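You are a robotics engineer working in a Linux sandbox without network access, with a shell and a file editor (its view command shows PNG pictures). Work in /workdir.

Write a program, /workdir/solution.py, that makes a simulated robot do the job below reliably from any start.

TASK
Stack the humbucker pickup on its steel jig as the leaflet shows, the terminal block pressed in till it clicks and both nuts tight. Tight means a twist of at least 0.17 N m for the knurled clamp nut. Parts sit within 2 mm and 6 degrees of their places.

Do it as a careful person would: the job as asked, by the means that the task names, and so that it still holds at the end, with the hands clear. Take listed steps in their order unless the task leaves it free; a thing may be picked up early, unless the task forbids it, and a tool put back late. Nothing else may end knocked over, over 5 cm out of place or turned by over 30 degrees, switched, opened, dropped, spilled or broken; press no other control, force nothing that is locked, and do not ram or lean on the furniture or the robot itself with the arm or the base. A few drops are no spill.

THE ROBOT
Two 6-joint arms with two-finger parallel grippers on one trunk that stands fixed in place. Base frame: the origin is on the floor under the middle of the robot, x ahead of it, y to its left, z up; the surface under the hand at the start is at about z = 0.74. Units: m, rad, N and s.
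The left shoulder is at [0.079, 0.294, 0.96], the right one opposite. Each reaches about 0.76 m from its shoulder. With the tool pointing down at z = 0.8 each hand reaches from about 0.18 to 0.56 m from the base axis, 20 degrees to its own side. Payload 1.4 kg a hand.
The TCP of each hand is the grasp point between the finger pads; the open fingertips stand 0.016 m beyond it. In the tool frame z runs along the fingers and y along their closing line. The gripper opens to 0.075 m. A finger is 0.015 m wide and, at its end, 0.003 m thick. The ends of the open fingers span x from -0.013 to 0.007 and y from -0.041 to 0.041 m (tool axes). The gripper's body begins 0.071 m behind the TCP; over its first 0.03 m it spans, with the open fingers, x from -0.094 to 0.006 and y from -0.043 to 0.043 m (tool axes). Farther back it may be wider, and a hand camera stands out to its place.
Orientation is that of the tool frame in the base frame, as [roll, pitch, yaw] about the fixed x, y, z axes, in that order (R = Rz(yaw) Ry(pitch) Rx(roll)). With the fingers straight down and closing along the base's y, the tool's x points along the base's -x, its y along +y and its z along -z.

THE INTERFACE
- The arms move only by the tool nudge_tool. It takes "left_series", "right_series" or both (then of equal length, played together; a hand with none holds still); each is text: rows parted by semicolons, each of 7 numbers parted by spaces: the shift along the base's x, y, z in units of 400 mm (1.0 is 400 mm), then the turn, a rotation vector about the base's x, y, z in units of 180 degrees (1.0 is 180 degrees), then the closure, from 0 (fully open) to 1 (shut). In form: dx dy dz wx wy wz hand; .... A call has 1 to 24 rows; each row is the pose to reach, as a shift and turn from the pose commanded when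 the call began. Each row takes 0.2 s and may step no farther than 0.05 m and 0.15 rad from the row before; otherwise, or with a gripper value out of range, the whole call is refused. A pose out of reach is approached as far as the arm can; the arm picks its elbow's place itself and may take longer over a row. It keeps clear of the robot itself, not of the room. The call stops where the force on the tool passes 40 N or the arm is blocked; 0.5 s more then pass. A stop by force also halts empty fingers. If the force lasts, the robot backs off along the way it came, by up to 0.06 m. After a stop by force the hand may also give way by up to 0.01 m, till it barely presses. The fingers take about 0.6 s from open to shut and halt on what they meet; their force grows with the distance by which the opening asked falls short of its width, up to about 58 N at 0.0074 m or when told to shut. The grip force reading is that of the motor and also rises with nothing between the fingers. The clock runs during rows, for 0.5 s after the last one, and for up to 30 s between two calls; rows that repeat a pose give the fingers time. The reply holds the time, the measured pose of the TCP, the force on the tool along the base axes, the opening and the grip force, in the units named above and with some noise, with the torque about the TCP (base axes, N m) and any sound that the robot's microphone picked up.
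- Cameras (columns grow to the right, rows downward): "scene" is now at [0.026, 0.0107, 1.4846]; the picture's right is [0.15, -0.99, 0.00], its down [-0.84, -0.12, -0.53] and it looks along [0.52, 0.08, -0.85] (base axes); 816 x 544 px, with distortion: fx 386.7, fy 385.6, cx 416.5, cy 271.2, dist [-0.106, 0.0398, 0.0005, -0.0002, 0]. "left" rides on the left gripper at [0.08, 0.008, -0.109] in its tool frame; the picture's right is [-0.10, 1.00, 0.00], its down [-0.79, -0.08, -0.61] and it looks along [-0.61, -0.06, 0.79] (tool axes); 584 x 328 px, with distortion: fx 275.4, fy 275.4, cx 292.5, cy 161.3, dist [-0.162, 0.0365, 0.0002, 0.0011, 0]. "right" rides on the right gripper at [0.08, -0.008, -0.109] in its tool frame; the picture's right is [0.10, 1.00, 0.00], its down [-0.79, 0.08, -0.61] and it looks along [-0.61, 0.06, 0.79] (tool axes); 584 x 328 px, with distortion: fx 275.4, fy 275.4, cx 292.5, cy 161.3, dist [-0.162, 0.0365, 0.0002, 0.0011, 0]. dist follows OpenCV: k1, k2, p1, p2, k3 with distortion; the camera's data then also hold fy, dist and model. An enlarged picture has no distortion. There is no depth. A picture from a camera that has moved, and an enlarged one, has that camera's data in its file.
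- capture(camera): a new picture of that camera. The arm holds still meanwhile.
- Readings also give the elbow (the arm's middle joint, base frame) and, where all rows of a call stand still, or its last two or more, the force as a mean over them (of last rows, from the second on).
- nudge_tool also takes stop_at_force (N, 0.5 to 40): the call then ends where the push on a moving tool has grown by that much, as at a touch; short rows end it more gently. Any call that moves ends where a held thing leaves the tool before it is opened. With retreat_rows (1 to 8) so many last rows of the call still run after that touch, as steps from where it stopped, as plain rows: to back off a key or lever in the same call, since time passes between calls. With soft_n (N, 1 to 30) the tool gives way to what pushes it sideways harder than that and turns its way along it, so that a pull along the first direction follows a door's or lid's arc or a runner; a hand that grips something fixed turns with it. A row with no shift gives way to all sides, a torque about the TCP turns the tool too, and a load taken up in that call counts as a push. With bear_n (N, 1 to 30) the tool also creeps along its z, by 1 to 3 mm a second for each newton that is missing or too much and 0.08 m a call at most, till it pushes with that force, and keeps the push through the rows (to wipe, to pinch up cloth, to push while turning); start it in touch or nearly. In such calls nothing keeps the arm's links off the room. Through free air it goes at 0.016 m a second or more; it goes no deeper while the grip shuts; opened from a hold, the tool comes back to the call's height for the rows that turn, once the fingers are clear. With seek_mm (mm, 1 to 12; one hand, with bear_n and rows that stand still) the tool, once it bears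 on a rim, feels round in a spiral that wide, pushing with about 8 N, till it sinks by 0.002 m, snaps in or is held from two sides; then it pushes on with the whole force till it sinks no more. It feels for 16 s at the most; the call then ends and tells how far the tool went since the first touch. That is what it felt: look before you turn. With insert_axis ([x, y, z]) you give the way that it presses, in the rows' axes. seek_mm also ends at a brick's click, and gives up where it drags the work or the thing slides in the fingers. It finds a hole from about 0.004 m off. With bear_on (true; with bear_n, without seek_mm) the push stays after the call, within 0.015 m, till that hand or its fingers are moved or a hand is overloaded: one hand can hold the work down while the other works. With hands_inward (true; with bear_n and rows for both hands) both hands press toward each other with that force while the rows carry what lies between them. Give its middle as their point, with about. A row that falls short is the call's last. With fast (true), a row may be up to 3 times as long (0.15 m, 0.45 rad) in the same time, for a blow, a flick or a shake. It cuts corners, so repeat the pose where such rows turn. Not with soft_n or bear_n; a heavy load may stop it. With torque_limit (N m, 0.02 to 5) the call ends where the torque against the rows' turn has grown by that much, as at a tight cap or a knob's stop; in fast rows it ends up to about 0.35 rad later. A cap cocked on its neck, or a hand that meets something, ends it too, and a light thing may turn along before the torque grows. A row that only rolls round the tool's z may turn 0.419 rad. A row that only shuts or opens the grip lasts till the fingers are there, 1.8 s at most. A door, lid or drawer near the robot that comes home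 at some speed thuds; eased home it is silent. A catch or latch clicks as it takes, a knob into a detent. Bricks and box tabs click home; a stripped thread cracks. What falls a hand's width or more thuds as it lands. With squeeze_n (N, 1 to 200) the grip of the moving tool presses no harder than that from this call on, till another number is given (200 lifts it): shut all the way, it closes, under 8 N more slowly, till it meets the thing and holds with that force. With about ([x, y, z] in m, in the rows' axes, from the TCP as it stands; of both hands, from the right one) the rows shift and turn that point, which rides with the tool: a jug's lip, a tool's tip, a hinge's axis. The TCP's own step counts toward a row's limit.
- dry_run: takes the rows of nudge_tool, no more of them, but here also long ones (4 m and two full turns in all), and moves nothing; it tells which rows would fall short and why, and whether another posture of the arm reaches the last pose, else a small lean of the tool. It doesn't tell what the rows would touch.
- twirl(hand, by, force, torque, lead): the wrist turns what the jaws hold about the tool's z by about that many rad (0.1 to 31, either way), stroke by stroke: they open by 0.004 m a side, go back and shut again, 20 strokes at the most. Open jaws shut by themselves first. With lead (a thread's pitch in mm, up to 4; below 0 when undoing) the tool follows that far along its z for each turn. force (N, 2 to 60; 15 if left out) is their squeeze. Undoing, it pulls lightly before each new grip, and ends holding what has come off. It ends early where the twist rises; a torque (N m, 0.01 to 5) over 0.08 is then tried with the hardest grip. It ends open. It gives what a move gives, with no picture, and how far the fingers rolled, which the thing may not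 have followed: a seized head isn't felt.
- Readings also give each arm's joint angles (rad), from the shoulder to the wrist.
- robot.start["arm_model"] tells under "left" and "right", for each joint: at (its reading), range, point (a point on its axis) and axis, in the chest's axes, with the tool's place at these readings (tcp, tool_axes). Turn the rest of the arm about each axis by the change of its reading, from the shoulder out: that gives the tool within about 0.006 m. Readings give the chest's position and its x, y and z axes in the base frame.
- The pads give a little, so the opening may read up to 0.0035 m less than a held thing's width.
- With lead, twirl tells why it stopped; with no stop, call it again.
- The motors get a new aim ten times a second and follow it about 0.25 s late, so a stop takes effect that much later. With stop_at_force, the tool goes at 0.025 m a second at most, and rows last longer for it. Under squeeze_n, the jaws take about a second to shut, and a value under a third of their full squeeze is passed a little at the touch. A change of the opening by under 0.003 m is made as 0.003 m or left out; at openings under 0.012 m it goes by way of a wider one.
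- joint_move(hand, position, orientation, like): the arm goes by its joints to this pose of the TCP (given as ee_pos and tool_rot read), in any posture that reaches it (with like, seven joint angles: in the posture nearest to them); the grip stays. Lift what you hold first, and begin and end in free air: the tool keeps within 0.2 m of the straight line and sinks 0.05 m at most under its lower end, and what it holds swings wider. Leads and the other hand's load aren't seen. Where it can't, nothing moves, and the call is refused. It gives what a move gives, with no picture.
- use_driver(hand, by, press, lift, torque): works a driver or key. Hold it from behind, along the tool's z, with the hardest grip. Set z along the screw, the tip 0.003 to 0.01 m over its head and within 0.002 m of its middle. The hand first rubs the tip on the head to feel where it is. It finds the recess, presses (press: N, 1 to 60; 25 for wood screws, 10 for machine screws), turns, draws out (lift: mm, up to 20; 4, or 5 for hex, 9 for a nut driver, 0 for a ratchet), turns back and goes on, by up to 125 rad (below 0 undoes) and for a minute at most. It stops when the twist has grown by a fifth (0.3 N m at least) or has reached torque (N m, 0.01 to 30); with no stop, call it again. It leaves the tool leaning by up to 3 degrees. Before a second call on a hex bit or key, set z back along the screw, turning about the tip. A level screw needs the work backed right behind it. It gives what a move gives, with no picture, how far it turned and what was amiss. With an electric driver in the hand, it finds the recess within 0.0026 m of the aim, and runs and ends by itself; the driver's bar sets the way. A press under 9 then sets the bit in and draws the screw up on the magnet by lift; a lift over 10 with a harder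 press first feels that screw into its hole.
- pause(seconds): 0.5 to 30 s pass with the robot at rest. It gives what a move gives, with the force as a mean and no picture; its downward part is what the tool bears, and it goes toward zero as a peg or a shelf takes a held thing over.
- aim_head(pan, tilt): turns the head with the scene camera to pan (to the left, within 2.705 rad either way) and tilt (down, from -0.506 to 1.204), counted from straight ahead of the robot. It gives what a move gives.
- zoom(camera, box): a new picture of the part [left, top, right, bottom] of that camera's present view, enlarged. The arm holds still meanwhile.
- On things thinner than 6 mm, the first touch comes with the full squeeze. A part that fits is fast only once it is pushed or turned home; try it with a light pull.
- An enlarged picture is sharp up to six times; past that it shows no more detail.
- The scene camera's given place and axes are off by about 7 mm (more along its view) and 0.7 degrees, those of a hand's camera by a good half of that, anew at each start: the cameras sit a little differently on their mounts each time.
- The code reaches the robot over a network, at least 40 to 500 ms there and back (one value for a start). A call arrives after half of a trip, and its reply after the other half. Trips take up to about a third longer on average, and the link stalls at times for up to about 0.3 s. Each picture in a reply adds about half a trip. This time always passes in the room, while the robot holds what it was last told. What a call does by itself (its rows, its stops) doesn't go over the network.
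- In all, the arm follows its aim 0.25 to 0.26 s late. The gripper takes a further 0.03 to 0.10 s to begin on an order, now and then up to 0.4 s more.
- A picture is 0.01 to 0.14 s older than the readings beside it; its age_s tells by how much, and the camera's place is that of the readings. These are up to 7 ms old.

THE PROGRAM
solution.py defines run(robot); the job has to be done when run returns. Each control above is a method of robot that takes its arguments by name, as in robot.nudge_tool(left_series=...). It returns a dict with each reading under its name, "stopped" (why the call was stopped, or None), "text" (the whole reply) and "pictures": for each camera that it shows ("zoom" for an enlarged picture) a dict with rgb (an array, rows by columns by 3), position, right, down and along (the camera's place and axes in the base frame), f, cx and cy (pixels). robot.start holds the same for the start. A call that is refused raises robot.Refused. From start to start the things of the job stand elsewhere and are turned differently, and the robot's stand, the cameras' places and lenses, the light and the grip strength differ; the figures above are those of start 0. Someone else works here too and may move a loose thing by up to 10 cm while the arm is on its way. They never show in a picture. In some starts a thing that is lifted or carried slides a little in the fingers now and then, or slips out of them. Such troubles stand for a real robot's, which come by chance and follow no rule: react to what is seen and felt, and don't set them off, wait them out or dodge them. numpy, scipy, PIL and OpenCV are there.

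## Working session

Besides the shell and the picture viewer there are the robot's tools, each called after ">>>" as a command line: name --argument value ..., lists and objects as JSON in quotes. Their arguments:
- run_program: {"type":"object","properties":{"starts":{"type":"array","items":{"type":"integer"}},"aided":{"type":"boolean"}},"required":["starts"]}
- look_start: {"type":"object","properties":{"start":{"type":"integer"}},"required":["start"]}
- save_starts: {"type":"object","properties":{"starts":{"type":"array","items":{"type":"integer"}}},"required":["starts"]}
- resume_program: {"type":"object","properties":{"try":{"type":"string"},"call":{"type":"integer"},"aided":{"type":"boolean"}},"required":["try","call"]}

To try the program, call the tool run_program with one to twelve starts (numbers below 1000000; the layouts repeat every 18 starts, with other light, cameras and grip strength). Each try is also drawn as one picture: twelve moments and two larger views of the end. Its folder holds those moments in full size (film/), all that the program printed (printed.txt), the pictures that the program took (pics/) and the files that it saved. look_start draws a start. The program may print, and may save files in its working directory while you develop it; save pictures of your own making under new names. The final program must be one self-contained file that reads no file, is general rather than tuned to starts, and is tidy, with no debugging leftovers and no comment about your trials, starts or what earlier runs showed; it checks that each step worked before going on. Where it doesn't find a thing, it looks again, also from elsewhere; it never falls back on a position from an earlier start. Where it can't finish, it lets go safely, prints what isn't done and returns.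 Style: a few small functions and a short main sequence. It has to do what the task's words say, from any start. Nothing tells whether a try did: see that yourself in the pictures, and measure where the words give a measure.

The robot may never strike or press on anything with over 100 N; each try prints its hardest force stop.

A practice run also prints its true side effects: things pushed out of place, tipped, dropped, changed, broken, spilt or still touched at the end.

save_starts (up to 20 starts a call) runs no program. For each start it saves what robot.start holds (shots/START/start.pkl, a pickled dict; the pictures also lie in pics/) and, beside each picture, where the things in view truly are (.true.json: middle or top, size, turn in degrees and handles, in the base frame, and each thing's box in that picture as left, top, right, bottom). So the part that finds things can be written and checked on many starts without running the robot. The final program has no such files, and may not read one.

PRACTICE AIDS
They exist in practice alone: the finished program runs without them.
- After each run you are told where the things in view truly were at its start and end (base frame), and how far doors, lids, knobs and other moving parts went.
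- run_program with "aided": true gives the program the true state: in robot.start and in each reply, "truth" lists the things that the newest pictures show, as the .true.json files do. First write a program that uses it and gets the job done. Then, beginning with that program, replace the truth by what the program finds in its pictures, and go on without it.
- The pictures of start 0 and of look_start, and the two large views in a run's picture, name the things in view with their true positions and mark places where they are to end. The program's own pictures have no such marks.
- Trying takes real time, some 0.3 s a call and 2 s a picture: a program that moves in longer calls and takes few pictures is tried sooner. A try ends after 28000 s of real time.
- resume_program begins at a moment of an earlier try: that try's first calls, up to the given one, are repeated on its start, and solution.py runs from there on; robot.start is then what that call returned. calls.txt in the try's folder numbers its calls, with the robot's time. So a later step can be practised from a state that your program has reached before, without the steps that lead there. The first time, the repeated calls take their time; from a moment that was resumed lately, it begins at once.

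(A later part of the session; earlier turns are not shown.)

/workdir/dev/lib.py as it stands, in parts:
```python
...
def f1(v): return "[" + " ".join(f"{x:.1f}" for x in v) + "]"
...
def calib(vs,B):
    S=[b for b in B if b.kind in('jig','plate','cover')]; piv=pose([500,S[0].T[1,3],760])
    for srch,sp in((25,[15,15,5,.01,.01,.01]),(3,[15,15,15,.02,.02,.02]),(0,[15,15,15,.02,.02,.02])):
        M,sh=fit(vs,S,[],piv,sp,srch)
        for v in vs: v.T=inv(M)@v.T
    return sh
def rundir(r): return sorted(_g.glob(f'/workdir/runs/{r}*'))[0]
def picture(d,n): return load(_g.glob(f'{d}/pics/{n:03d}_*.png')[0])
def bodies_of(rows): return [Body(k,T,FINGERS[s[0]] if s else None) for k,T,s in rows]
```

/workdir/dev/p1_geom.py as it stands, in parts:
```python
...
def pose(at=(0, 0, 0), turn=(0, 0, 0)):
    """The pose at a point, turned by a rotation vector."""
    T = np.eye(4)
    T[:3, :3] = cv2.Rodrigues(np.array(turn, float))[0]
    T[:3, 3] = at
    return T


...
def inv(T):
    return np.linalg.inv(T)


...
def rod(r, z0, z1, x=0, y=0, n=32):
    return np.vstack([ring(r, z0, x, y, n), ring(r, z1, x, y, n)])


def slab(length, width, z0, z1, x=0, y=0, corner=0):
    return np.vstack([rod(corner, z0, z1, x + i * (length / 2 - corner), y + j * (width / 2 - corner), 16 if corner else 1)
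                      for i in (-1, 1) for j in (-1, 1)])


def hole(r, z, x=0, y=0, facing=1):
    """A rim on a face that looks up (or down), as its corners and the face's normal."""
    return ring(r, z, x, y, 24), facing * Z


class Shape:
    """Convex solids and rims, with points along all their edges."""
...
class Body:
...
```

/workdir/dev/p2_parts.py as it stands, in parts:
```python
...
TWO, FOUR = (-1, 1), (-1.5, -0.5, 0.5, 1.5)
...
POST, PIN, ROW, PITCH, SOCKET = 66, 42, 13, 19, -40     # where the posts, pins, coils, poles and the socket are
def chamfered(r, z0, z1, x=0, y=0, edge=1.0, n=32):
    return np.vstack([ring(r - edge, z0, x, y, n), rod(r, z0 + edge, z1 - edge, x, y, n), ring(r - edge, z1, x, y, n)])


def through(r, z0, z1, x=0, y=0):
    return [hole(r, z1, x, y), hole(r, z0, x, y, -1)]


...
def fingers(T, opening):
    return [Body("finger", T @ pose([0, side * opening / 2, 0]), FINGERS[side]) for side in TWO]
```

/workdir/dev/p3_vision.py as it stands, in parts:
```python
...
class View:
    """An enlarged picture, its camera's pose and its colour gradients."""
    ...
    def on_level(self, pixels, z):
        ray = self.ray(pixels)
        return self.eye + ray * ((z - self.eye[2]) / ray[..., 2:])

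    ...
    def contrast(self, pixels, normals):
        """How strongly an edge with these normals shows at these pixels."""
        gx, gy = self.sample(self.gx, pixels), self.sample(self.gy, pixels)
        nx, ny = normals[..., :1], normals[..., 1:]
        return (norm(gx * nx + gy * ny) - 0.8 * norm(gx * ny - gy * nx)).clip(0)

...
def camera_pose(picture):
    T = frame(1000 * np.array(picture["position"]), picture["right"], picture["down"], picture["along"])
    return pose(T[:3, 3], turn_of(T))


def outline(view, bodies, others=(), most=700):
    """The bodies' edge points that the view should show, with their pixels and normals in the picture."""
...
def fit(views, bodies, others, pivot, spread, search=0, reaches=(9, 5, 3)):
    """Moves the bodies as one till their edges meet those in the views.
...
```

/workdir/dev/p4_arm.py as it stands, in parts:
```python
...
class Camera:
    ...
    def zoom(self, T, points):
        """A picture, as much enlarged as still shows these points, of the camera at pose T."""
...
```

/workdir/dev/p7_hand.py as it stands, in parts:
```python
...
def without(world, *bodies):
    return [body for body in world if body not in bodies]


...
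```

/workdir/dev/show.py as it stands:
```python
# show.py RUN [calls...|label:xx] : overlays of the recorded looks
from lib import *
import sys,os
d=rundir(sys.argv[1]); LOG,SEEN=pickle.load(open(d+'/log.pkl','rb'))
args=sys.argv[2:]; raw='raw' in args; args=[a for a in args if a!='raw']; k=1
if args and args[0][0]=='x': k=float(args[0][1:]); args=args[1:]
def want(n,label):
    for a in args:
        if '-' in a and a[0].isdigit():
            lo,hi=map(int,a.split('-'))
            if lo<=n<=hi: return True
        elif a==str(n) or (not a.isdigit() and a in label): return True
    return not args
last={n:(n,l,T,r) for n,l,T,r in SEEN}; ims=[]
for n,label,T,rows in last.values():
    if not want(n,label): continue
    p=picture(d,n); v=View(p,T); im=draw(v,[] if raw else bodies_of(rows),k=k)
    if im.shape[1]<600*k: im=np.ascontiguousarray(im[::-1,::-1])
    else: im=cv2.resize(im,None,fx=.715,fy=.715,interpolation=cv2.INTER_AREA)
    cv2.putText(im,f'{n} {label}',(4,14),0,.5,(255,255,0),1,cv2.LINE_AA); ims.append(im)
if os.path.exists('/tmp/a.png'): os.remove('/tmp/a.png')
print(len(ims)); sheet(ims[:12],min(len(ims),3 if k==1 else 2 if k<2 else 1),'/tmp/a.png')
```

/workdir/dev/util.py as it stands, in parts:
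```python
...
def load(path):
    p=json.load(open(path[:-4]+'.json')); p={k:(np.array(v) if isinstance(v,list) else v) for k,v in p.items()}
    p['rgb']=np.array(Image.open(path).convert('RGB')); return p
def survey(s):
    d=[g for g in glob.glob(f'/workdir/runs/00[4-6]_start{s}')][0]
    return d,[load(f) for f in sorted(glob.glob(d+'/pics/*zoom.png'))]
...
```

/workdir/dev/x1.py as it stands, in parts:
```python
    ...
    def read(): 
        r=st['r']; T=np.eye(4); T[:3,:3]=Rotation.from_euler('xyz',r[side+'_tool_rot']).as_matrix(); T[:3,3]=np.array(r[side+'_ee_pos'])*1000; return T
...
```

>>> run_program --starts '[0,36,54]'

```text
start 0: the program ran to its end; ended at 305 s after 114 calls; force stops 0; side effects: bp sleeve1 is still touched; picture: runs/014_start0/film.png
truly, at the start (base frame, m): potting jig middle [0.475, 0.05, 0.776], turned -90.0 degrees; pickup base plate middle [0.426, 0.27, 0.768], turned -90.0 degrees; pickup coil middle [0.604, 0.295, 0.759], turned -3.0 degrees; pole piece middle [0.495, 0.189, 0.762], turned 76.0 degrees; pole piece middle [0.405, 0.042, 0.762], turned -178.0 degrees; pole piece middle [0.497, -0.184, 0.762], turned -171.0 degrees; pole piece middle [0.514, -0.275, 0.751], turned 46.0 degrees; pickup coil middle [0.525, 0.29, 0.759], turned -93.0 degrees; pole piece middle [0.405, -0.011, 0.762], turned 153.0 degrees; pole piece middle [0.407, -0.068, 0.762], turned -48.0 degrees; pole piece middle [0.383, -0.16, 0.745], turned 91.0 degrees; pole piece middle [0.501, -0.075, 0.762], turned 122.0 degrees; pickup cover middle [0.555, -0.16, 0.761], turned -93.0 degrees; clamp sleeve middle [0.64, 0.158, 0.761], turned -34.0 degrees; clamp sleeve middle [0.59, 0.086, 0.761], turned -22.0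 degrees; knurled clamp nut middle [0.552, 0.207, 0.757], turned 102.0 degrees
truly, at the end (base frame, m): potting jig middle [0.475, 0.05, 0.776], turned -90.0 degrees; pickup base plate middle [0.426, 0.27, 0.768], turned -90.0 degrees; pickup coil middle [0.604, 0.295, 0.759], turned -3.0 degrees; pole piece middle [0.495, 0.189, 0.762], turned 76.0 degrees; pole piece middle [0.405, 0.042, 0.762], turned -178.0 degrees; pole piece middle [0.497, -0.184, 0.762], turned -171.0 degrees; pole piece middle [0.514, -0.275, 0.751], turned 46.0 degrees; pickup coil middle [0.525, 0.29, 0.759], turned -93.0 degrees; pole piece middle [0.405, -0.011, 0.762], turned 153.0 degrees; pole piece middle [0.407, -0.068, 0.762], turned -48.0 degrees; pole piece middle [0.383, -0.16, 0.745], turned 91.0 degrees; pole piece middle [0.501, -0.075, 0.762], turned 122.0 degrees; pickup cover middle [0.555, -0.16, 0.761], turned -93.0 degrees; clamp sleeve middle [0.64, 0.158, 0.761], turned -34.0 degrees; clamp sleeve middle [0.477, 0.116, 0.818], turned -15.0 degrees; knurled clamp nut middle [0.552, 0.207, 0.757], turned 102.0 degrees
.7 -1.6]
r3 [0.7 0.1 8.4][-0.0 1.4 -2.5] [-0.2 0.6 6.6][-0.3 0.1 -1.8] [-0.4 -0.4 5.9][-0.6 -0.3 -2.2] [-1.1 0.8 7.8][-0.3 0.2 -2.0] [-0.1 -0.2 6.8][3.5 -2.3 -1.5] [0.3 -0.1 7.3][4.6 -0.6 -1.3]
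r5 [0.6 -0.1 5.8][6.4 -1.3 -1.4] [-0.6 1.1 6.9][5.8 -2.7 -1.5] [0.1 -0.4 6.6][6.0 -1.9 -1.6] [0.9 0.3 8.8][5.8 -3.8 -4.6] [-0.0 -0.5 6.3][4.7 -2.0 -1.9] [0.3 -0.3 5.7][4.8 -1.8 -1.6]
r4slow [0.3 -1.1 7.1][5.4 -0.3 -1.6] [-0.7 0.5 7.5][5.1 -2.5 -1.8] [-1.3 0.6 6.9][6.5 -1.2 -1.4] [-0.4 -0.2 6.8][6.6 -2.7 -8.5] [-0.2 -0.1 6.2][6.9 -2.7 -8.7] [0.5 0.6 7.4][6.9 -0.9 -8.1]
  ! 96 stopped in row 3 (left hand): it sank and bears again, or is held from two sides; the commanded pose is now the measured one ["left joints allow a turn about the tool's z of: [2.094, -2.094]", 'the left tool went since the first touch: [0.0028, -0.001, -0.0356]', 'stopped in row 3 (left hand): it sank and bears again, or is held from two sides; the commanded pose is now the measured one']
['t: 238.8', 'the left tool went since the first touch: [0.0028, -0.001, -0.0356]', 'stopped in row 3 (left hand): it sank and bears again, or is held from two sides; the commanded pose is now the measured one']
  ! 103 stopped in row 3 (left hand): it sank and bears again, or is held from two sides; the commanded pose is now the measured one ["left joints allow a turn about the tool's z of: [2.094, -2.094]", 'the left tool went since the first touch: [0.0057, 0.0015, -0.0346]', 'stopped in row 3 (left hand): it sank and bears again, or is held from two sides; the commanded pose is now the measured one']
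['t: 270.5', 'the left tool went since the first touch: [0.0057, 0.0015, -0.0346]', 'stopped in row 3 (left hand): it sank and bears again, or is held from two sides; the commanded pose is now the measured one']
  ! 110 stopped in row 3 (left hand): it sank and bears again, or is held from two sides; the commanded pose is now the measured one ["left joints allow a turn about the tool's z of: [2.094, -1.92]", 'the left tool went since the first touch: [0.0016, -0.0013, -0.0355]', 'stopped in row 3 (left hand): it sank and bears again, or is held from two sides; the commanded pose is now the measured one']
['t: 292.3', 'the left tool went since the first touch: [0.0016, -0.0013, -0.0355]', 'stopped in row 3 (left hand): it sank and bears again, or is held from two sides; the commanded pose is now the measured one']
seek [0.5 -0.8 6.9][8.9 -2.5 -36.6] [0.2 -1.4 7.7][11.4 -1.2 -35.1] [-0.8 0.0 6.8][6.3 -4.9 -36.2]

start 36: the program ran to its end; ended at 315 s after 117 calls; force stops 0; side effects: bp sleeve1 is still touched; picture: runs/014_start36/film.png
truly, at the start (base frame, m): potting jig middle [0.475, 0.05, 0.776], turned -90.0 degrees; pickup base plate middle [0.425, 0.27, 0.768], turned -90.0 degrees; pickup coil middle [0.604, 0.295, 0.759], turned -3.0 degrees; pole piece middle [0.495, 0.189, 0.762], turned 76.0 degrees; pole piece middle [0.405, 0.042, 0.762], turned -178.0 degrees; pole piece middle [0.497, -0.184, 0.762], turned -170.0 degrees; pole piece middle [0.514, -0.275, 0.751], turned 46.0 degrees; pickup coil middle [0.525, 0.29, 0.759], turned -93.0 degrees; pole piece middle [0.405, -0.011, 0.762], turned 153.0 degrees; pole piece middle [0.407, -0.068, 0.762], turned -48.0 degrees; pole piece middle [0.383, -0.16, 0.745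], turned 91.0 degrees; pole piece middle [0.501, -0.075, 0.762], turned 122.0 degrees; pickup cover middle [0.555, -0.16, 0.761], turned -93.0 degrees; clamp sleeve middle [0.64, 0.158, 0.761], turned -34.0 degrees; clamp sleeve middle [0.59, 0.086, 0.761], turned -22.0 degrees; knurled clamp nut middle [0.552, 0.207, 0.757], turned 102.0 degrees
truly, at the end (base frame, m): potting jig middle [0.475, 0.05, 0.776], turned -90.0 degrees; pickup base plate middle [0.426, 0.27, 0.768], turned -90.0 degrees; pickup coil middle [0.604, 0.295, 0.759], turned -3.0 degrees; pole piece middle [0.495, 0.189, 0.762], turned 76.0 degrees; pole piece middle [0.405, 0.042, 0.762], turned -178.0 degrees; pole piece middle [0.497, -0.184, 0.762], turned -171.0 degrees; pole piece middle [0.514, -0.275, 0.751], turned 46.0 degrees; pickup coil middle [0.525, 0.29, 0.759], turned -93.0 degrees; pole piece middle [0.405, -0.011, 0.762], turned 153.0 degrees; pole piece middle [0.407, -0.068, 0.762], turned -48.0 degrees; pole piece middle [0.383, -0.16, 0.745], turned 91.0 degrees; pole piece middle [0.501, -0.075, 0.762], turned 122.0 degrees; pickup cover middle [0.555, -0.16, 0.761], turned -93.0 degrees; clamp sleeve middle [0.64, 0.158, 0.761], turned -34.0 degrees; clamp sleeve middle [0.451, 0.135, 0.802], turned -21.0 degrees; knurled clamp nut middle [0.552, 0.207, 0.757], turned 102.0 degrees
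 pick 9 0.93 0.94 err [-1.0 0.3 0.7][0.3 -2.4 1.2] miss [1.2 0.3 20.4][0.0 -0.5 -0.5]
 pick 11 0.9 0.94 err [-0.7 0.9 -0.2][0.2 -2.2 0.9] miss [0.5 0.6 -0.7][0.2 0.0 -1.6]
 closed 12.9 58.3 moved [-0.4 1.4 -1.7][0.3 0.2 -1.6]
 align 15 0.75 0.85 [1.2 -0.7 0.8][-0.3 -0.3 0.0] err [-3.4 0.2 2.0][-0.0 -2.0 0.9] miss [-0.9 -1.2 8.1]
straight [1.0 0.1 6.4][3.5 -1.2 -1.4] [-1.1 0.7 5.9][3.6 -1.2 -1.9] [-0.7 0.0 7.2][3.9 -1.5 -2.1] [1.2 0.5 8.0][4.0 -1.5 -1.7] [0.0 -0.5 7.8][3.3 -1.9 -1.7] [-0.5 0.4 5.8][3.7 -0.9 -2.2]
r3 [-0.8 -0.0 6.9][3.9 -2.0 -2.0] [0.4 -0.4 6.6][3.0 -2.5 -2.3] [-0.2 0.4 6.8][-0.3 -0.3 -2.9] [0.1 -0.1 7.2][3.8 -2.7 -1.9] [1.3 0.7 9.3][-0.4 0.3 -12.4] [-0.1 -0.2 5.7][-0.3 -0.1 -12.0]
r5 [-0.4 1.1 6.4][5.3 -1.9 -2.1] [-0.1 -1.0 8.2][6.2 -2.2 -2.1] [0.3 0.3 6.5][5.2 -3.6 -1.9] [-0.2 0.2 6.0][4.8 -0.5 -2.4] [0.2 -0.3 7.9][0.2 -0.9 -12.6] [-0.5 -0.7 6.4][5.2 -1.5 -1.7]
r4slow [-0.0 -0.2 7.9][5.3 -2.8 -1.6] [-0.4 -0.2 5.9][5.8 -1.4 -2.2] [0.8 0.8 7.3][5.6 -2.1 -1.8] [-0.8 -0.6 6.6][5.7 -2.1 -2.3] [0.3 -0.3 6.9][5.5 -1.5 -2.1] [0.1 0.5 6.7][4.7 -1.1 -1.6]
  ! 94 stopped in row 3 (left hand): it sank and bears again, or is held from two sides; the commanded pose is now the measured one ["left joints allow a turn about the tool's z of: [2.094, -2.094]", 'the left tool went since the first touch: [0.0056, 0.0014, -0.0346]', 'stopped in row 3 (left hand): it sank and bears again, or is held from two sides; the commanded pose is now the measured one']
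['t: 227.2', 'the left tool went since the first touch: [0.0056, 0.0014, -0.0346]', 'stopped in row 3 (left hand): it sank and bears again, or is held from two sides; the commanded pose is now the measured one']
['t: 260.5', 'the left tool went since the first touch: [0.0011, 0.0002, -0.0001]']
['t: 302.8', 'the left tool went since the first touch: [0.001, 0.0, -0.0001]']
seek [-0.8 0.2 6.9][13.2 -2.0 -35.9] [-1.3 0.5 6.4][5.2 1.5 -3.2] [-3.7 3.4 3.1][4.8 -2.8 -2.4]

start 54: the program ran to its end; ended at 320 s after 116 calls; force stops 0; side effects: bp sleeve1 is still touched; picture: runs/014_start54/film.png
truly, at the start (base frame, m): potting jig middle [0.475, 0.05, 0.776], turned -90.0 degrees; pickup base plate middle [0.425, 0.27, 0.768], turned -90.0 degrees; pickup coil middle [0.604, 0.295, 0.759], turned -3.0 degrees; pole piece middle [0.495, 0.189, 0.762], turned 76.0 degrees; pole piece middle [0.405, 0.042, 0.762], turned -178.0 degrees; pole piece middle [0.497, -0.184, 0.762], turned -170.0 degrees; pole piece middle [0.514, -0.275, 0.751], turned 46.0 degrees; pickup coil middle [0.525, 0.29, 0.759], turned -93.0 degrees; pole piece middle [0.405, -0.011, 0.762], turned 153.0 degrees; pole piece middle [0.407, -0.068, 0.762], turned -48.0 degrees; pole piece middle [0.383, -0.16, 0.745], turned 91.0 degrees; pole piece middle [0.501, -0.075, 0.762], turned 122.0 degrees; pickup cover middle [0.555, -0.16, 0.761], turned -93.0 degrees; clamp sleeve middle [0.64, 0.158, 0.761], turned -34.0 degrees; clamp sleeve middle [0.59, 0.086, 0.761], turned -22.0 degrees; knurled clamp nut middle [0.552, 0.207, 0.757], turned 102.0 degrees
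truly, at the end (base frame, m): potting jig middle [0.474, 0.05, 0.776], turned -89.0 degrees; pickup base plate middle [0.426, 0.27, 0.768], turned -90.0 degrees; pickup coil middle [0.604, 0.295, 0.759], turned -3.0 degrees; pole piece middle [0.495, 0.189, 0.762], turned 76.0 degrees; pole piece middle [0.405, 0.042, 0.762], turned -178.0 degrees; pole piece middle [0.497, -0.184, 0.762], turned -171.0 degrees; pole piece middle [0.514, -0.275, 0.751], turned 46.0 degrees; pickup coil middle [0.525, 0.29, 0.759], turned -93.0 degrees; pole piece middle [0.405, -0.011, 0.762], turned 153.0 degrees; pole piece middle [0.407, -0.068, 0.762], turned -48.0 degrees; pole piece middle [0.383, -0.16, 0.745], turned 91.0 degrees; pole piece middle [0.501, -0.075, 0.762], turned 122.0 degrees; pickup cover middle [0.555, -0.16, 0.761], turned -93.0 degrees; clamp sleeve middle [0.64, 0.158, 0.761], turned -34.0 degrees; clamp sleeve middle [0.477, 0.116, 0.817], turned -22.0 degrees; knurled clamp nut middle [0.552, 0.207, 0.757], turned 102.0 degrees
.9]
 pick 11 0.93 0.96 err [-1.2 0.2 0.6][0.0 -1.8 0.6] miss [0.6 -0.3 0.3][-0.1 -0.1 -0.9]
 closed 12.7 58.3 moved [0.6 -0.4 0.1][-0.1 -0.1 -0.9]
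 align 15 0.78 0.9 [-0.1 -0.1 0.1][0.0 0.2 0.0] err [-3.4 0.1 1.3][-0.1 -2.1 0.5] miss [-1.6 0.1 6.9]
 align 17 0.79 0.9 [-0.2 0.1 0.1][0.1 0.3 0.0] err [-3.3 0.3 1.3][-0.2 -2.1 0.5] miss [-0.5 0.2 7.1]
straight [-0.6 0.2 7.2][3.0 -1.1 -1.2] [-0.6 0.1 5.7][4.1 -2.1 -1.2] [0.6 -0.2 7.1][3.2 -1.6 -1.6] [-0.1 -0.0 7.2][4.3 -1.5 -2.0] [-0.2 -0.7 6.9][3.9 -2.7 -1.7] [0.4 -0.2 7.6][4.1 -1.6 -1.4]
r3 [0.5 0.4 7.5][3.8 -1.5 -1.9] [-0.3 -0.2 6.5][4.1 -1.6 -1.8] [-0.6 0.3 6.3][3.7 -1.2 -1.7] [-0.1 -0.6 7.0][4.1 -2.1 -1.6] [0.1 -0.1 7.3][4.0 -3.0 -1.5] [0.0 0.6 7.0][4.2 -1.4 -1.6]
r5 [-0.2 0.4 6.8][6.7 -1.8 -8.0] [-0.2 -0.3 7.0][6.6 -1.8 -7.5] [0.3 -0.3 7.6][6.1 -2.1 -8.2] [-0.3 0.1 6.5][6.1 -1.0 -7.9] [0.1 0.4 7.5][5.7 -2.1 -7.7] [0.7 0.3 7.4][5.5 -2.4 -1.7]
r4slow [0.2 -0.3 6.8][5.5 -2.6 -1.7] [-0.3 -0.5 7.4][5.4 -2.7 -1.6] [-0.0 -0.4 7.2][5.4 -1.4 -1.7] [0.2 -0.3 6.8][6.0 -1.7 -8.9] [0.3 1.3 7.7][6.3 -3.0 -8.9] [-1.2 0.4 6.0][5.1 -3.3 -1.5]
['t: 246.9', 'the left tool went since the first touch: [0.001, 0.0003, 0.0001]']
  ! 103 stopped in row 3 (left hand): it sank and bears again, or is held from two sides; the commanded pose is now the measured one ["left joints allow a turn about the tool's z of: [2.094, -1.92]", 'the left tool went since the first touch: [0.0049, -0.0014, -0.0348]', 'stopped in row 3 (left hand): it sank and bears again, or is held from two sides; the commanded pose is now the measured one']
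['t: 282.2', 'the left tool went since the first touch: [0.0049, -0.0014, -0.0348]', 'stopped in row 3 (left hand): it sank and bears again, or is held from two sides; the commanded pose is now the measured one']
  ! 112 stopped in row 3 (left hand): it sank and bears again, or is held from two sides; the commanded pose is now the measured one ["left joints allow a turn about the tool's z of: [2.094, -1.92]", 'the left tool went since the first touch: [0.0013, -0.0013, -0.0356]', 'stopped in row 3 (left hand): it sank and bears again, or is held from two sides; the commanded pose is now the measured one']
['t: 307.2', 'the left tool went since the first touch: [0.0013, -0.0013, -0.0356]', 'stopped in row 3 (left hand): it sank and bears again, or is held from two sides; the commanded pose is now the measured one']
seek [0.2 -0.4 7.1][10.8 -1.4 -38.3] [0.0 1.5 6.0][8.7 -2.6 -35.2] [0.2 -0.2 7.5][5.2 -4.7 -35.8]
```

```bash
cd /workdir/dev; python show.py 014_start54 x1.4 9 11 15 17; head -c 900 ../runs/014_start0/printed.txt
```

```text
 pick 8 0.95 1.0 err [-0.3 0.9 -0.2][-0.1 -2.3 0.4] miss [0.9 1.3 18.5][-0.2 -0.2 -0.3]
 pick 10 0.92 0.97 err [-1.4 2.2 -2.7][-0.1 -2.0 0.4] miss [1.0 0.1 -2.7][-0.1 0.2 1.8]
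 pick 12 0.93 0.92 err [-0.6 0.9 0.2][-0.2 -2.2 0.2] miss [1.2 -0.9 3.6][0.0 -0.1 0.6]
 pick 14 0.94 0.93 err [-0.8 0.1 0.5][-0.2 -2.3 0.1] miss [1.3 -1.4 5.4][-0.1 -0.5 0.8]
 closed 12.7 58.4 moved [0.1 -0.1 -0.7][-0.0 -0.3 -0.0]
 align 19 0.74 0.93 [0.9 -0.4 1.1][0.1 0.4 0.0] err [-3.3 -0.3 1.2][-0.2 -2.2 0.3] miss [-3.3 -0.1 7.3]
 align 21 0.75 0.93 [-0.0 -0.0 -0.0][0.1 0.3 0.0] err [-3.4 -0.3 1.3][-0.2 -2.3 0.3] miss [-0.7 0.0 6.8]
straight [-0.7 -0.0 6.8][3.4 -1.8 -1.8] [-0.5 0.3 5.3][3.6 -1.2 -1.6] [-0.1 -0.2 6.9][4.2 -1.9 -1.7] [0.4 0.4 7.2][4.1 -1.5 -1.6] [-0.2 -0.1 7.8][5.4 -2.4 -1.5] [-0.4 -1.2 7.0][4.5 -1.7 -1.6]
r3 [0.7 0.1 8.4][-0.0 1.4 -2.5] [-0.2 0.6 6.6][-0.3 0.1 -1.8] [-0.4 -0.4 5.9][-0.6 -0.3 -2.2Traceback (most recent call last):
  File "/workdir/dev/show.py", line 17, in <module>
    p=picture(d,n); v=View(p,T); im=draw(v,[] if raw else bodies_of(rows),k=k)
  File "/workdir/dev/lib.py", line 20, in picture
    def picture(d,n): return load(_g.glob(f'{d}/pics/{n:03d}_*.png')[0])
                                  ~~~~~~~~~~~~~~~~~~~~~~~~~~~~~~~~~~^^^
IndexError: list index out of range
```

View /tmp/a.png

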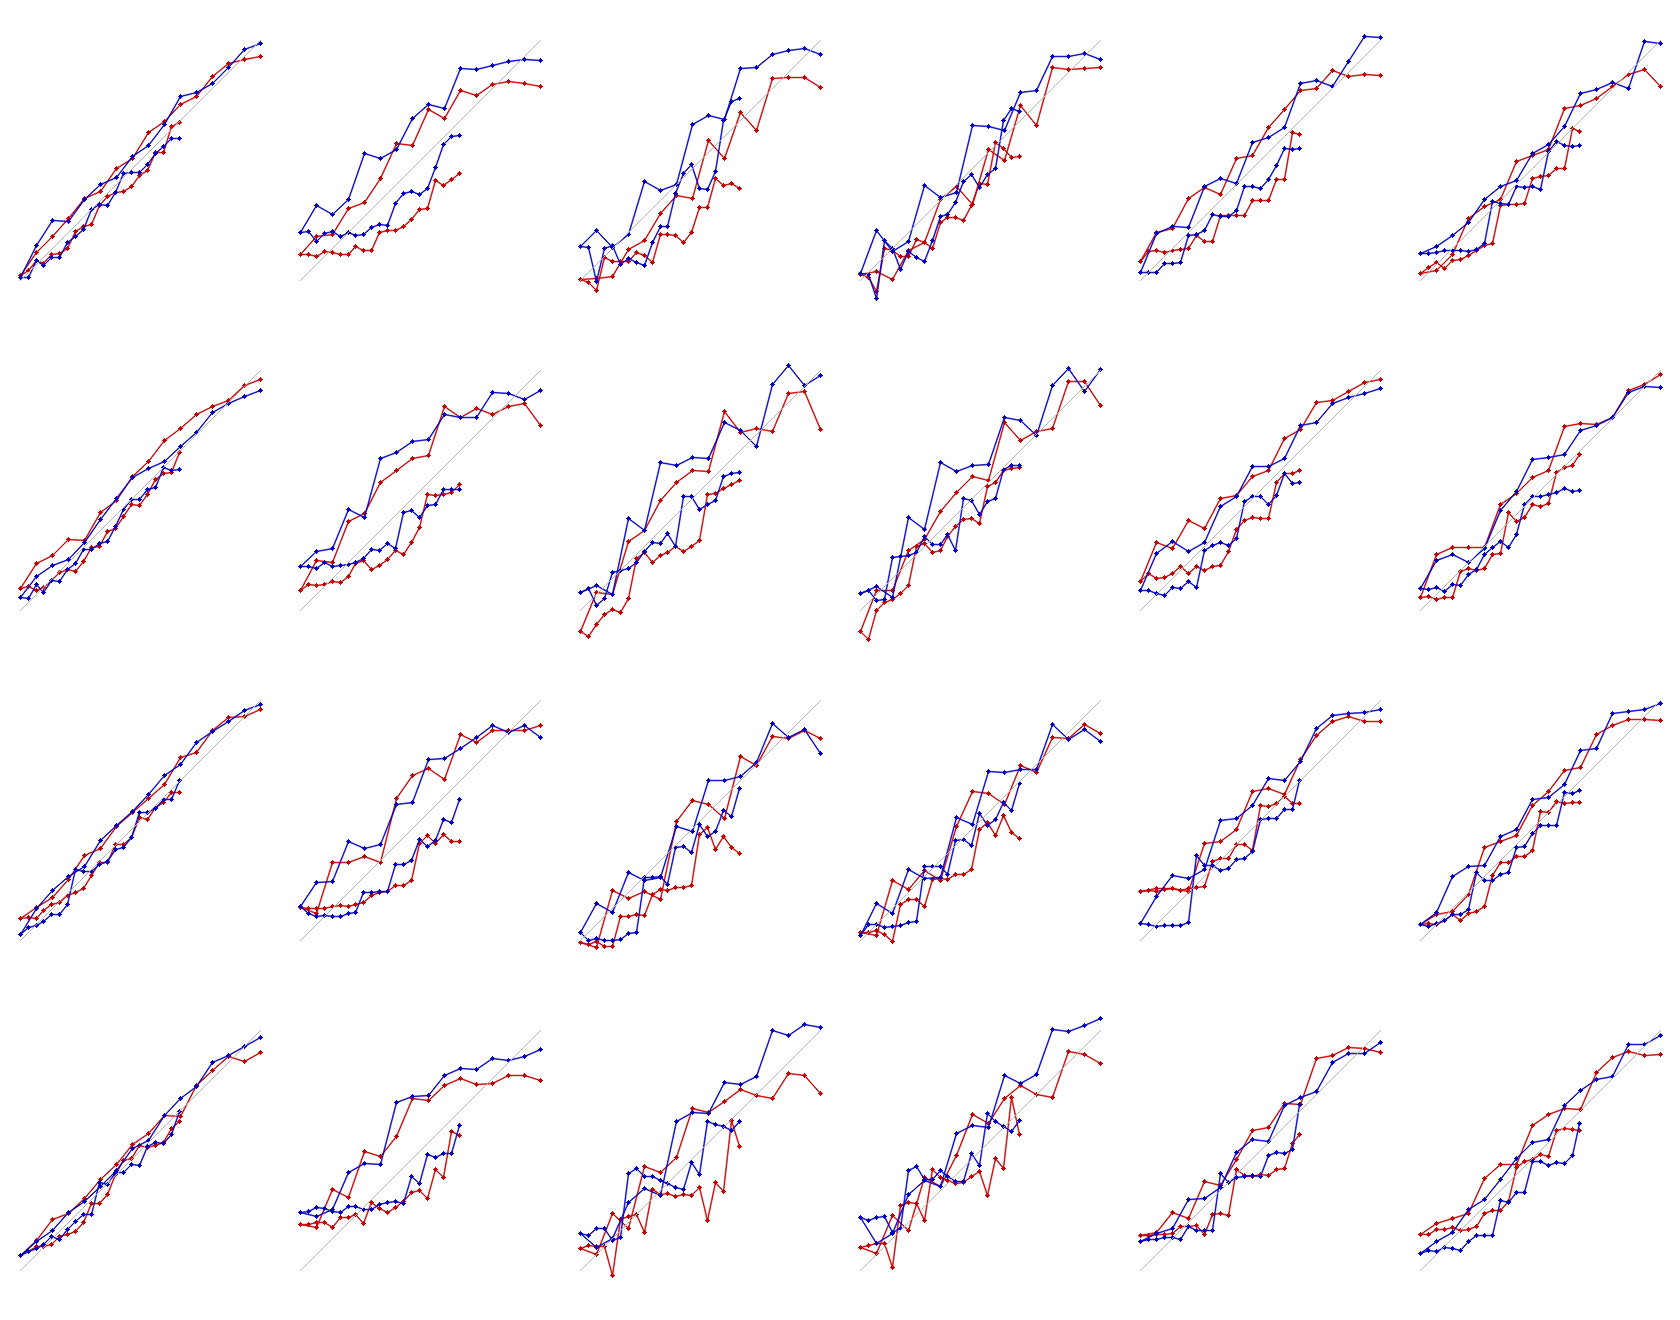

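```bash
cd /workdir/dev; rm -f /tmp/a.png; sed -i 's|^import sys,os|import sys,os; os.system("rm -f /tmp/a.png")|' show.py; ls ../runs/014_start54/pics | head -20; ls ../runs/014_start54/pics | wc -l; head -12 ../runs/014_start54/calls.txt; ls ../runs/014_start54
```

```text
000_left.json
000_left.png
000_right.json
000_right.png
000_scene.json
000_scene.png
002_zoom.json
002_zoom.png
004_zoom.json
004_zoom.png
008_zoom.json
008_zoom.png
011_zoom.json
011_zoom.png
013_zoom.json
013_zoom.png
019_zoom.json
019_zoom.png
021_zoom.json
021_zoom.png
80
1 0.8 s nudge_tool
2 1.1 s zoom
3 2.6 s nudge_tool
4 2.8 s zoom
5 8.4 s nudge_tool
6 11.2 s nudge_tool
7 11.4 s zoom
8 18.2 s nudge_tool
9 18.4 s zoom
10 22.9 s nudge_tool
11 23.1 s zoom
12 24.4 s nudge_tool
calls.txt
film
film.png
log.pkl
pics
printed.txt
solution.py
```

```bash
cd /workdir/dev; df -h /workdir | tail -1; python - <<'E'
import pickle,glob
LOG,SEEN=pickle.load(open('../runs/014_start54/log.pkl','rb'))
print([i+1 for i,l in enumerate(LOG) if l[0]=='zoom'])
print([int(f.split('/')[-1][:3]) for f in sorted(glob.glob('../runs/014_start54/pics/*zoom.png'))])
E
```

```text
/dev/vda        252G  1.9G   80G   3% /
[2, 4, 7, 9, 11, 15, 17, 18, 21, 24, 27, 30, 33, 36, 39, 42, 45, 48, 51, 54, 57, 60, 63, 66, 69, 72, 75, 78, 81, 84, 87, 90, 97, 99, 101, 108, 110]
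[2, 4, 8, 11, 13, 19, 21, 22, 27, 31, 35, 39, 43, 47, 51, 55, 59, 63, 67, 71, 75, 79, 83, 86, 90, 94, 98, 101, 105, 109, 112, 116, 124, 127, 129, 137, 140]
```

```bash
cd /workdir/dev; python - <<'E'
s=open('lib.py').read()
s=s.replace("def picture(d,n): return load(_g.glob(f'{d}/pics/{n:03d}_*.png')[0])","""def picture(d,n,LOG):
    files=sorted([f for f in _g.glob(f'{d}/pics/*.png') if not f.split('/')[-1].startswith('000')],key=lambda f:int(f.split('/')[-1].split('_')[0]))
    k=sum(1 for l in LOG[:n] if l[0] in('zoom','capture')); return load(files[k-1])""")
open('lib.py','w').write(s)
s=open('show.py').read().replace('picture(d,n)','picture(d,n,LOG)'); open('show.py','w').write(s)
E
python show.py 014_start54 x1.4 9 11 15 17
```

```text
4
```

View /tmp/a.png

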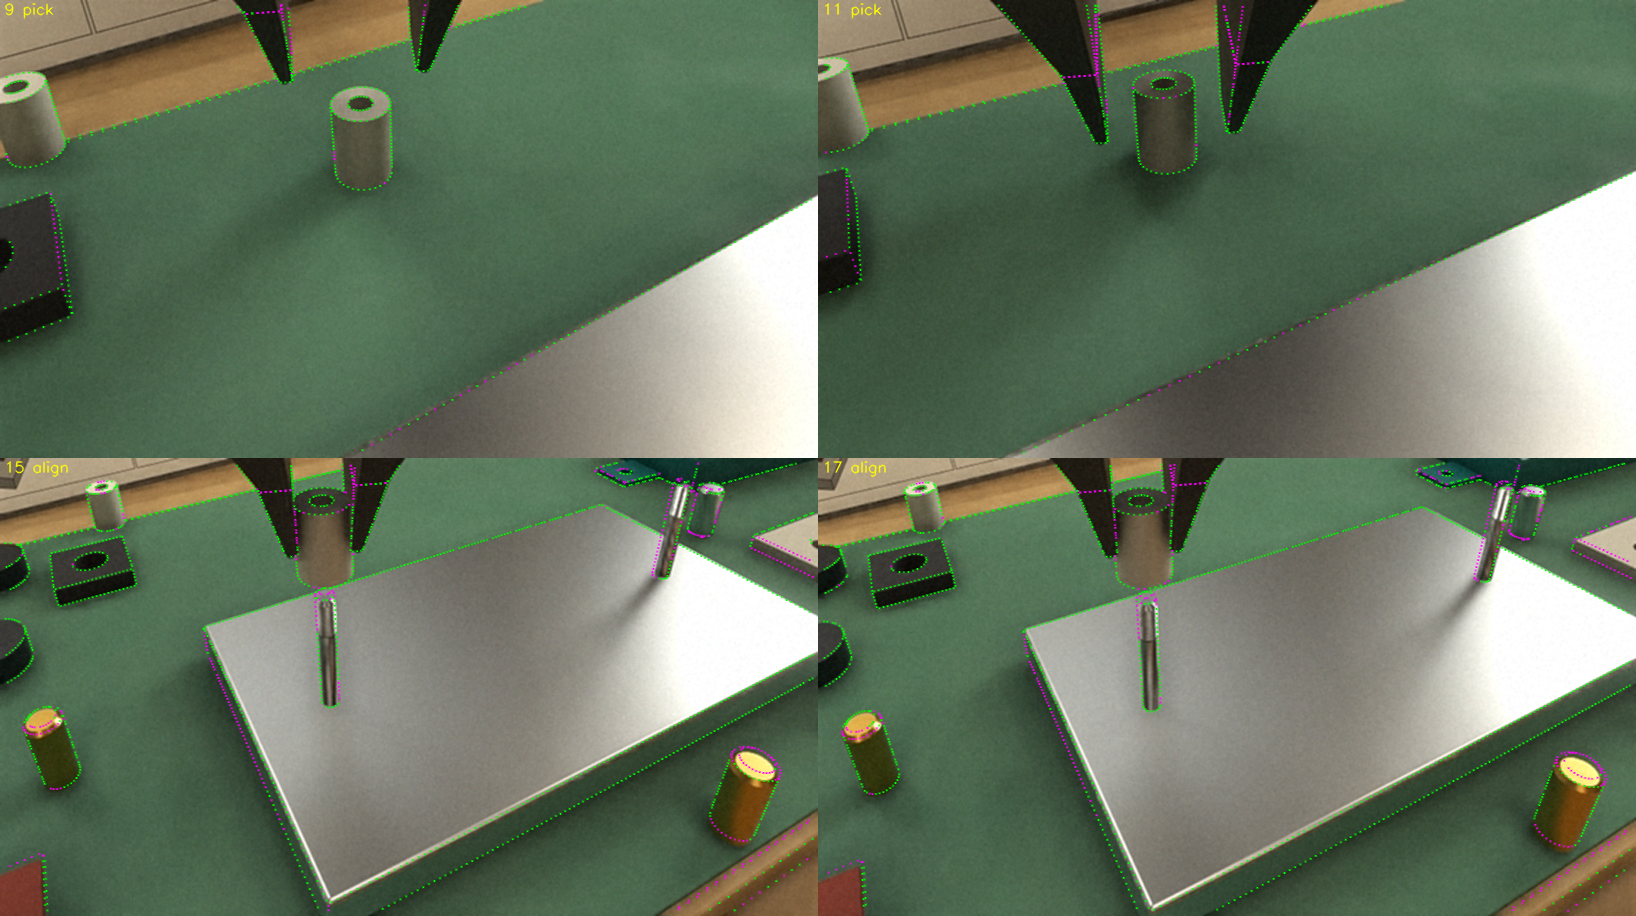

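```bash
cd /workdir/dev; cat > meas10.py <<'E'
from lib import *
import lib
W=[Body(k,T) for k,T in pickle.load(open('w0b.pkl','rb'))]
V=[]
for p,T,Tt in pickle.load(open('close.pkl','rb'))[1:]: V.append((View(p,T),fingers(Tt,75)))
for r in ('014_start54','014_start0','014_start36','012_start18','012_start36'):
    d=rundir(r); LOG,SEEN=pickle.load(open(d+'/log.pkl','rb')); got=0
    for n,l,T,rows in SEEN[:1]+[s for s in SEEN if s[1]=='align'][:1]:
        B=bodies_of(rows); V.append((View(picture(d,n,LOG),T),[b for b in B if b.kind=='finger']+([B[-1]] if l=='align' else [])))
d,ps=survey(0); vs=[View(p,camera_pose(p)) for p in ps]; calib(vs,W); V+=[(v,[]) for v in vs]
D=dict(jh=12,jl=180,jw=100,ph=50,pr=2.5,pe=1.,px=66,polh=23,polr=4.7,slh=20,slr=7,nh=12,n0=2,bt=11,bi=3,mt=1,th=6,hh=8,ch=16,vh=19.2,pz=0,pin=15.5,sh=6.5)
def mk(D):
    g=type('g',(),D)
    return dict(jig=lambda:Shape([slab(g.jl,g.jw,0,g.jh)]+[chamfered(g.pr,11,g.ph,i*g.px,edge=g.pe,n=16) for i in TWO]),
     pole=lambda:Shape([chamfered(g.polr,0,g.polh,edge=1.2)],step=1), sleeve=lambda:Shape([rod(g.slr,0,g.slh)],through(2.9,0,g.slh),step=1),
     nut=lambda:Shape([rod(12.4,g.n0,g.nh)],through(2.75,g.n0,g.nh)), board=lambda:Shape([slab(636,250,-g.bt,-g.mt),slab(636-2*g.bi,250-2*g.bi,-g.mt,0)],step=3),
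     tray=lambda:Shape([slab(161.6,81.4,0,g.th)],[hole(5.5,g.th,i*42,j*22.6) for i in FOUR for j in TWO]),holder=lambda:Shape([slab(30,30,0,g.hh)],[hole(7,g.hh)]),
     cover=lambda:Shape([slab(104,58,0,g.vh),slab(152,20,0,2.5)],[hole(5.8,g.vh,i*PITCH,j*ROW) for i in FOUR for j in TWO]+[hole(3.35,2.5,i*POST) for i in TWO]))
K=dict(jig='jh jl jw ph px pe',pole='polh polr',sleeve='slh slr',nut='nh n0',board='bt bi mt',tray='th',holder='hh',cover='vh')
for it in range(3):
    for v,o in V:
        M,sh=fit([v],W,o,pose(v.on_level(v.centre,755)),[1,1,1,.005,.005,.005],1); v.T=inv(M)@v.T
        for b in o: b.T=inv(M)@b.T
    for b in W:
        if b.kind!='board': M,sh=fit([v for v,o in V],[b],without(W,b),pose(b.middle),[1,1,.5 if b.kind=='plate' else .01,1e-4,1e-4,.01],0,(5,3)); b.T=M@b.T
    for kind,names in K.items():
        for n in names.split():
            vals=D[n]+np.arange(-5,6)*(.3 if it==0 else .15); s=[]
            for x in vals:
                if n in('pe','mt') and x<.1: s.append(0); continue
                sh=mk({**D,n:x})[kind](); B=[Body(kind,b.T,sh) for b in W if b.kind==kind]; t=0
                for v,o in V:
                    P,uv,nn=outline(v,B,o,most=1500)
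                    if len(uv)>10: t+=np.sqrt(v.contrast(uv,nn)).sum()/len(uv)**.9
                s.append(t)
            D[n]=round(float(vals[np.argmax(s)]),2)
        sh=mk(D)[kind]()
        for b in W:
            if b.kind==kind: b.shape=sh
    print(D)
print([(b.kind,f1(b.T[:3,3])) for b in W])
pickle.dump([(b.kind,b.T) for b in W],open('w0c.pkl','wb'))
E
time python meas10.py
```

```text
{'jh': 12.0, 'jl': 179.4, 'jw': 100.0, 'ph': 49.4, 'pr': 2.5, 'pe': 2.5, 'px': 66.9, 'polh': 23.0, 'polr': 4.7, 'slh': 20.0, 'slr': 7.0, 'nh': 11.7, 'n0': 2.6, 'bt': 12.5, 'bi': 3.0, 'mt': 1.3, 'th': 5.7, 'hh': 7.7, 'ch': 16, 'vh': 19.2, 'pz': 0, 'pin': 15.5, 'sh': 6.5}
{'jh': 12.15, 'jl': 179.4, 'jw': 99.85, 'ph': 48.65, 'pr': 2.5, 'pe': 3.1, 'px': 66.9, 'polh': 23.0, 'polr': 4.7, 'slh': 20.15, 'slr': 7.0, 'nh': 11.7, 'n0': 2.75, 'bt': 13.25, 'bi': 3.15, 'mt': 1.45, 'th': 5.55, 'hh': 7.55, 'ch': 16, 'vh': 19.35, 'pz': 0, 'pin': 15.5, 'sh': 6.5}
{'jh': 12.3, 'jl': 179.4, 'jw': 99.85, 'ph': 47.9, 'pr': 2.5, 'pe': 3.1, 'px': 66.15, 'polh': 23.0, 'polr': 4.7, 'slh': 20.15, 'slr': 7.0, 'nh': 11.7, 'n0': 2.6, 'bt': 13.4, 'bi': 3.15, 'mt': 1.6, 'th': 5.55, 'hh': 7.4, 'ch': 16, 'vh': 19.2, 'pz': 0, 'pin': 15.5, 'sh': 6.5}
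[('jig', '[475.0 49.9 751.0]'), ('plate', '[434.5 270.0 760.1]'), ('coil', '[604.3 294.8 751.0]'), ('pole', '[494.4 189.3 751.0]'), ('pole', '[403.8 42.4 751.0]'), ('pole', '[496.2 -183.7 751.0]'), ('pole', '[513.4 -274.4 740.0]'), ('coil', '[524.8 290.0 751.0]'), ('pole', '[403.6 -10.6 751.0]'), ('pole', '[405.8 -67.8 751.0]'), ('pole', '[500.1 -74.8 751.0]'), ('cover', '[554.6 -159.8 751.0]'), ('sleeve', '[640.6 158.0 751.0]'), ('sleeve', '[590.2 86.1 751.0]'), ('nut', '[552.3 207.3 751.0]'), ('board', '[518.7 50.0 751.0]'), ('tray', '[441.8 -162.7 751.0]'), ('holder', '[595.6 170.3 751.0]'), ('block', '[633.5 243.4 756.0]'), ('nut', '[610.9 207.4 751.0]'), ('pole', '[372.0 -158.3 744.7]')]
real	0m33.756s
user	0m32.907s
sys	0m0.275s
```

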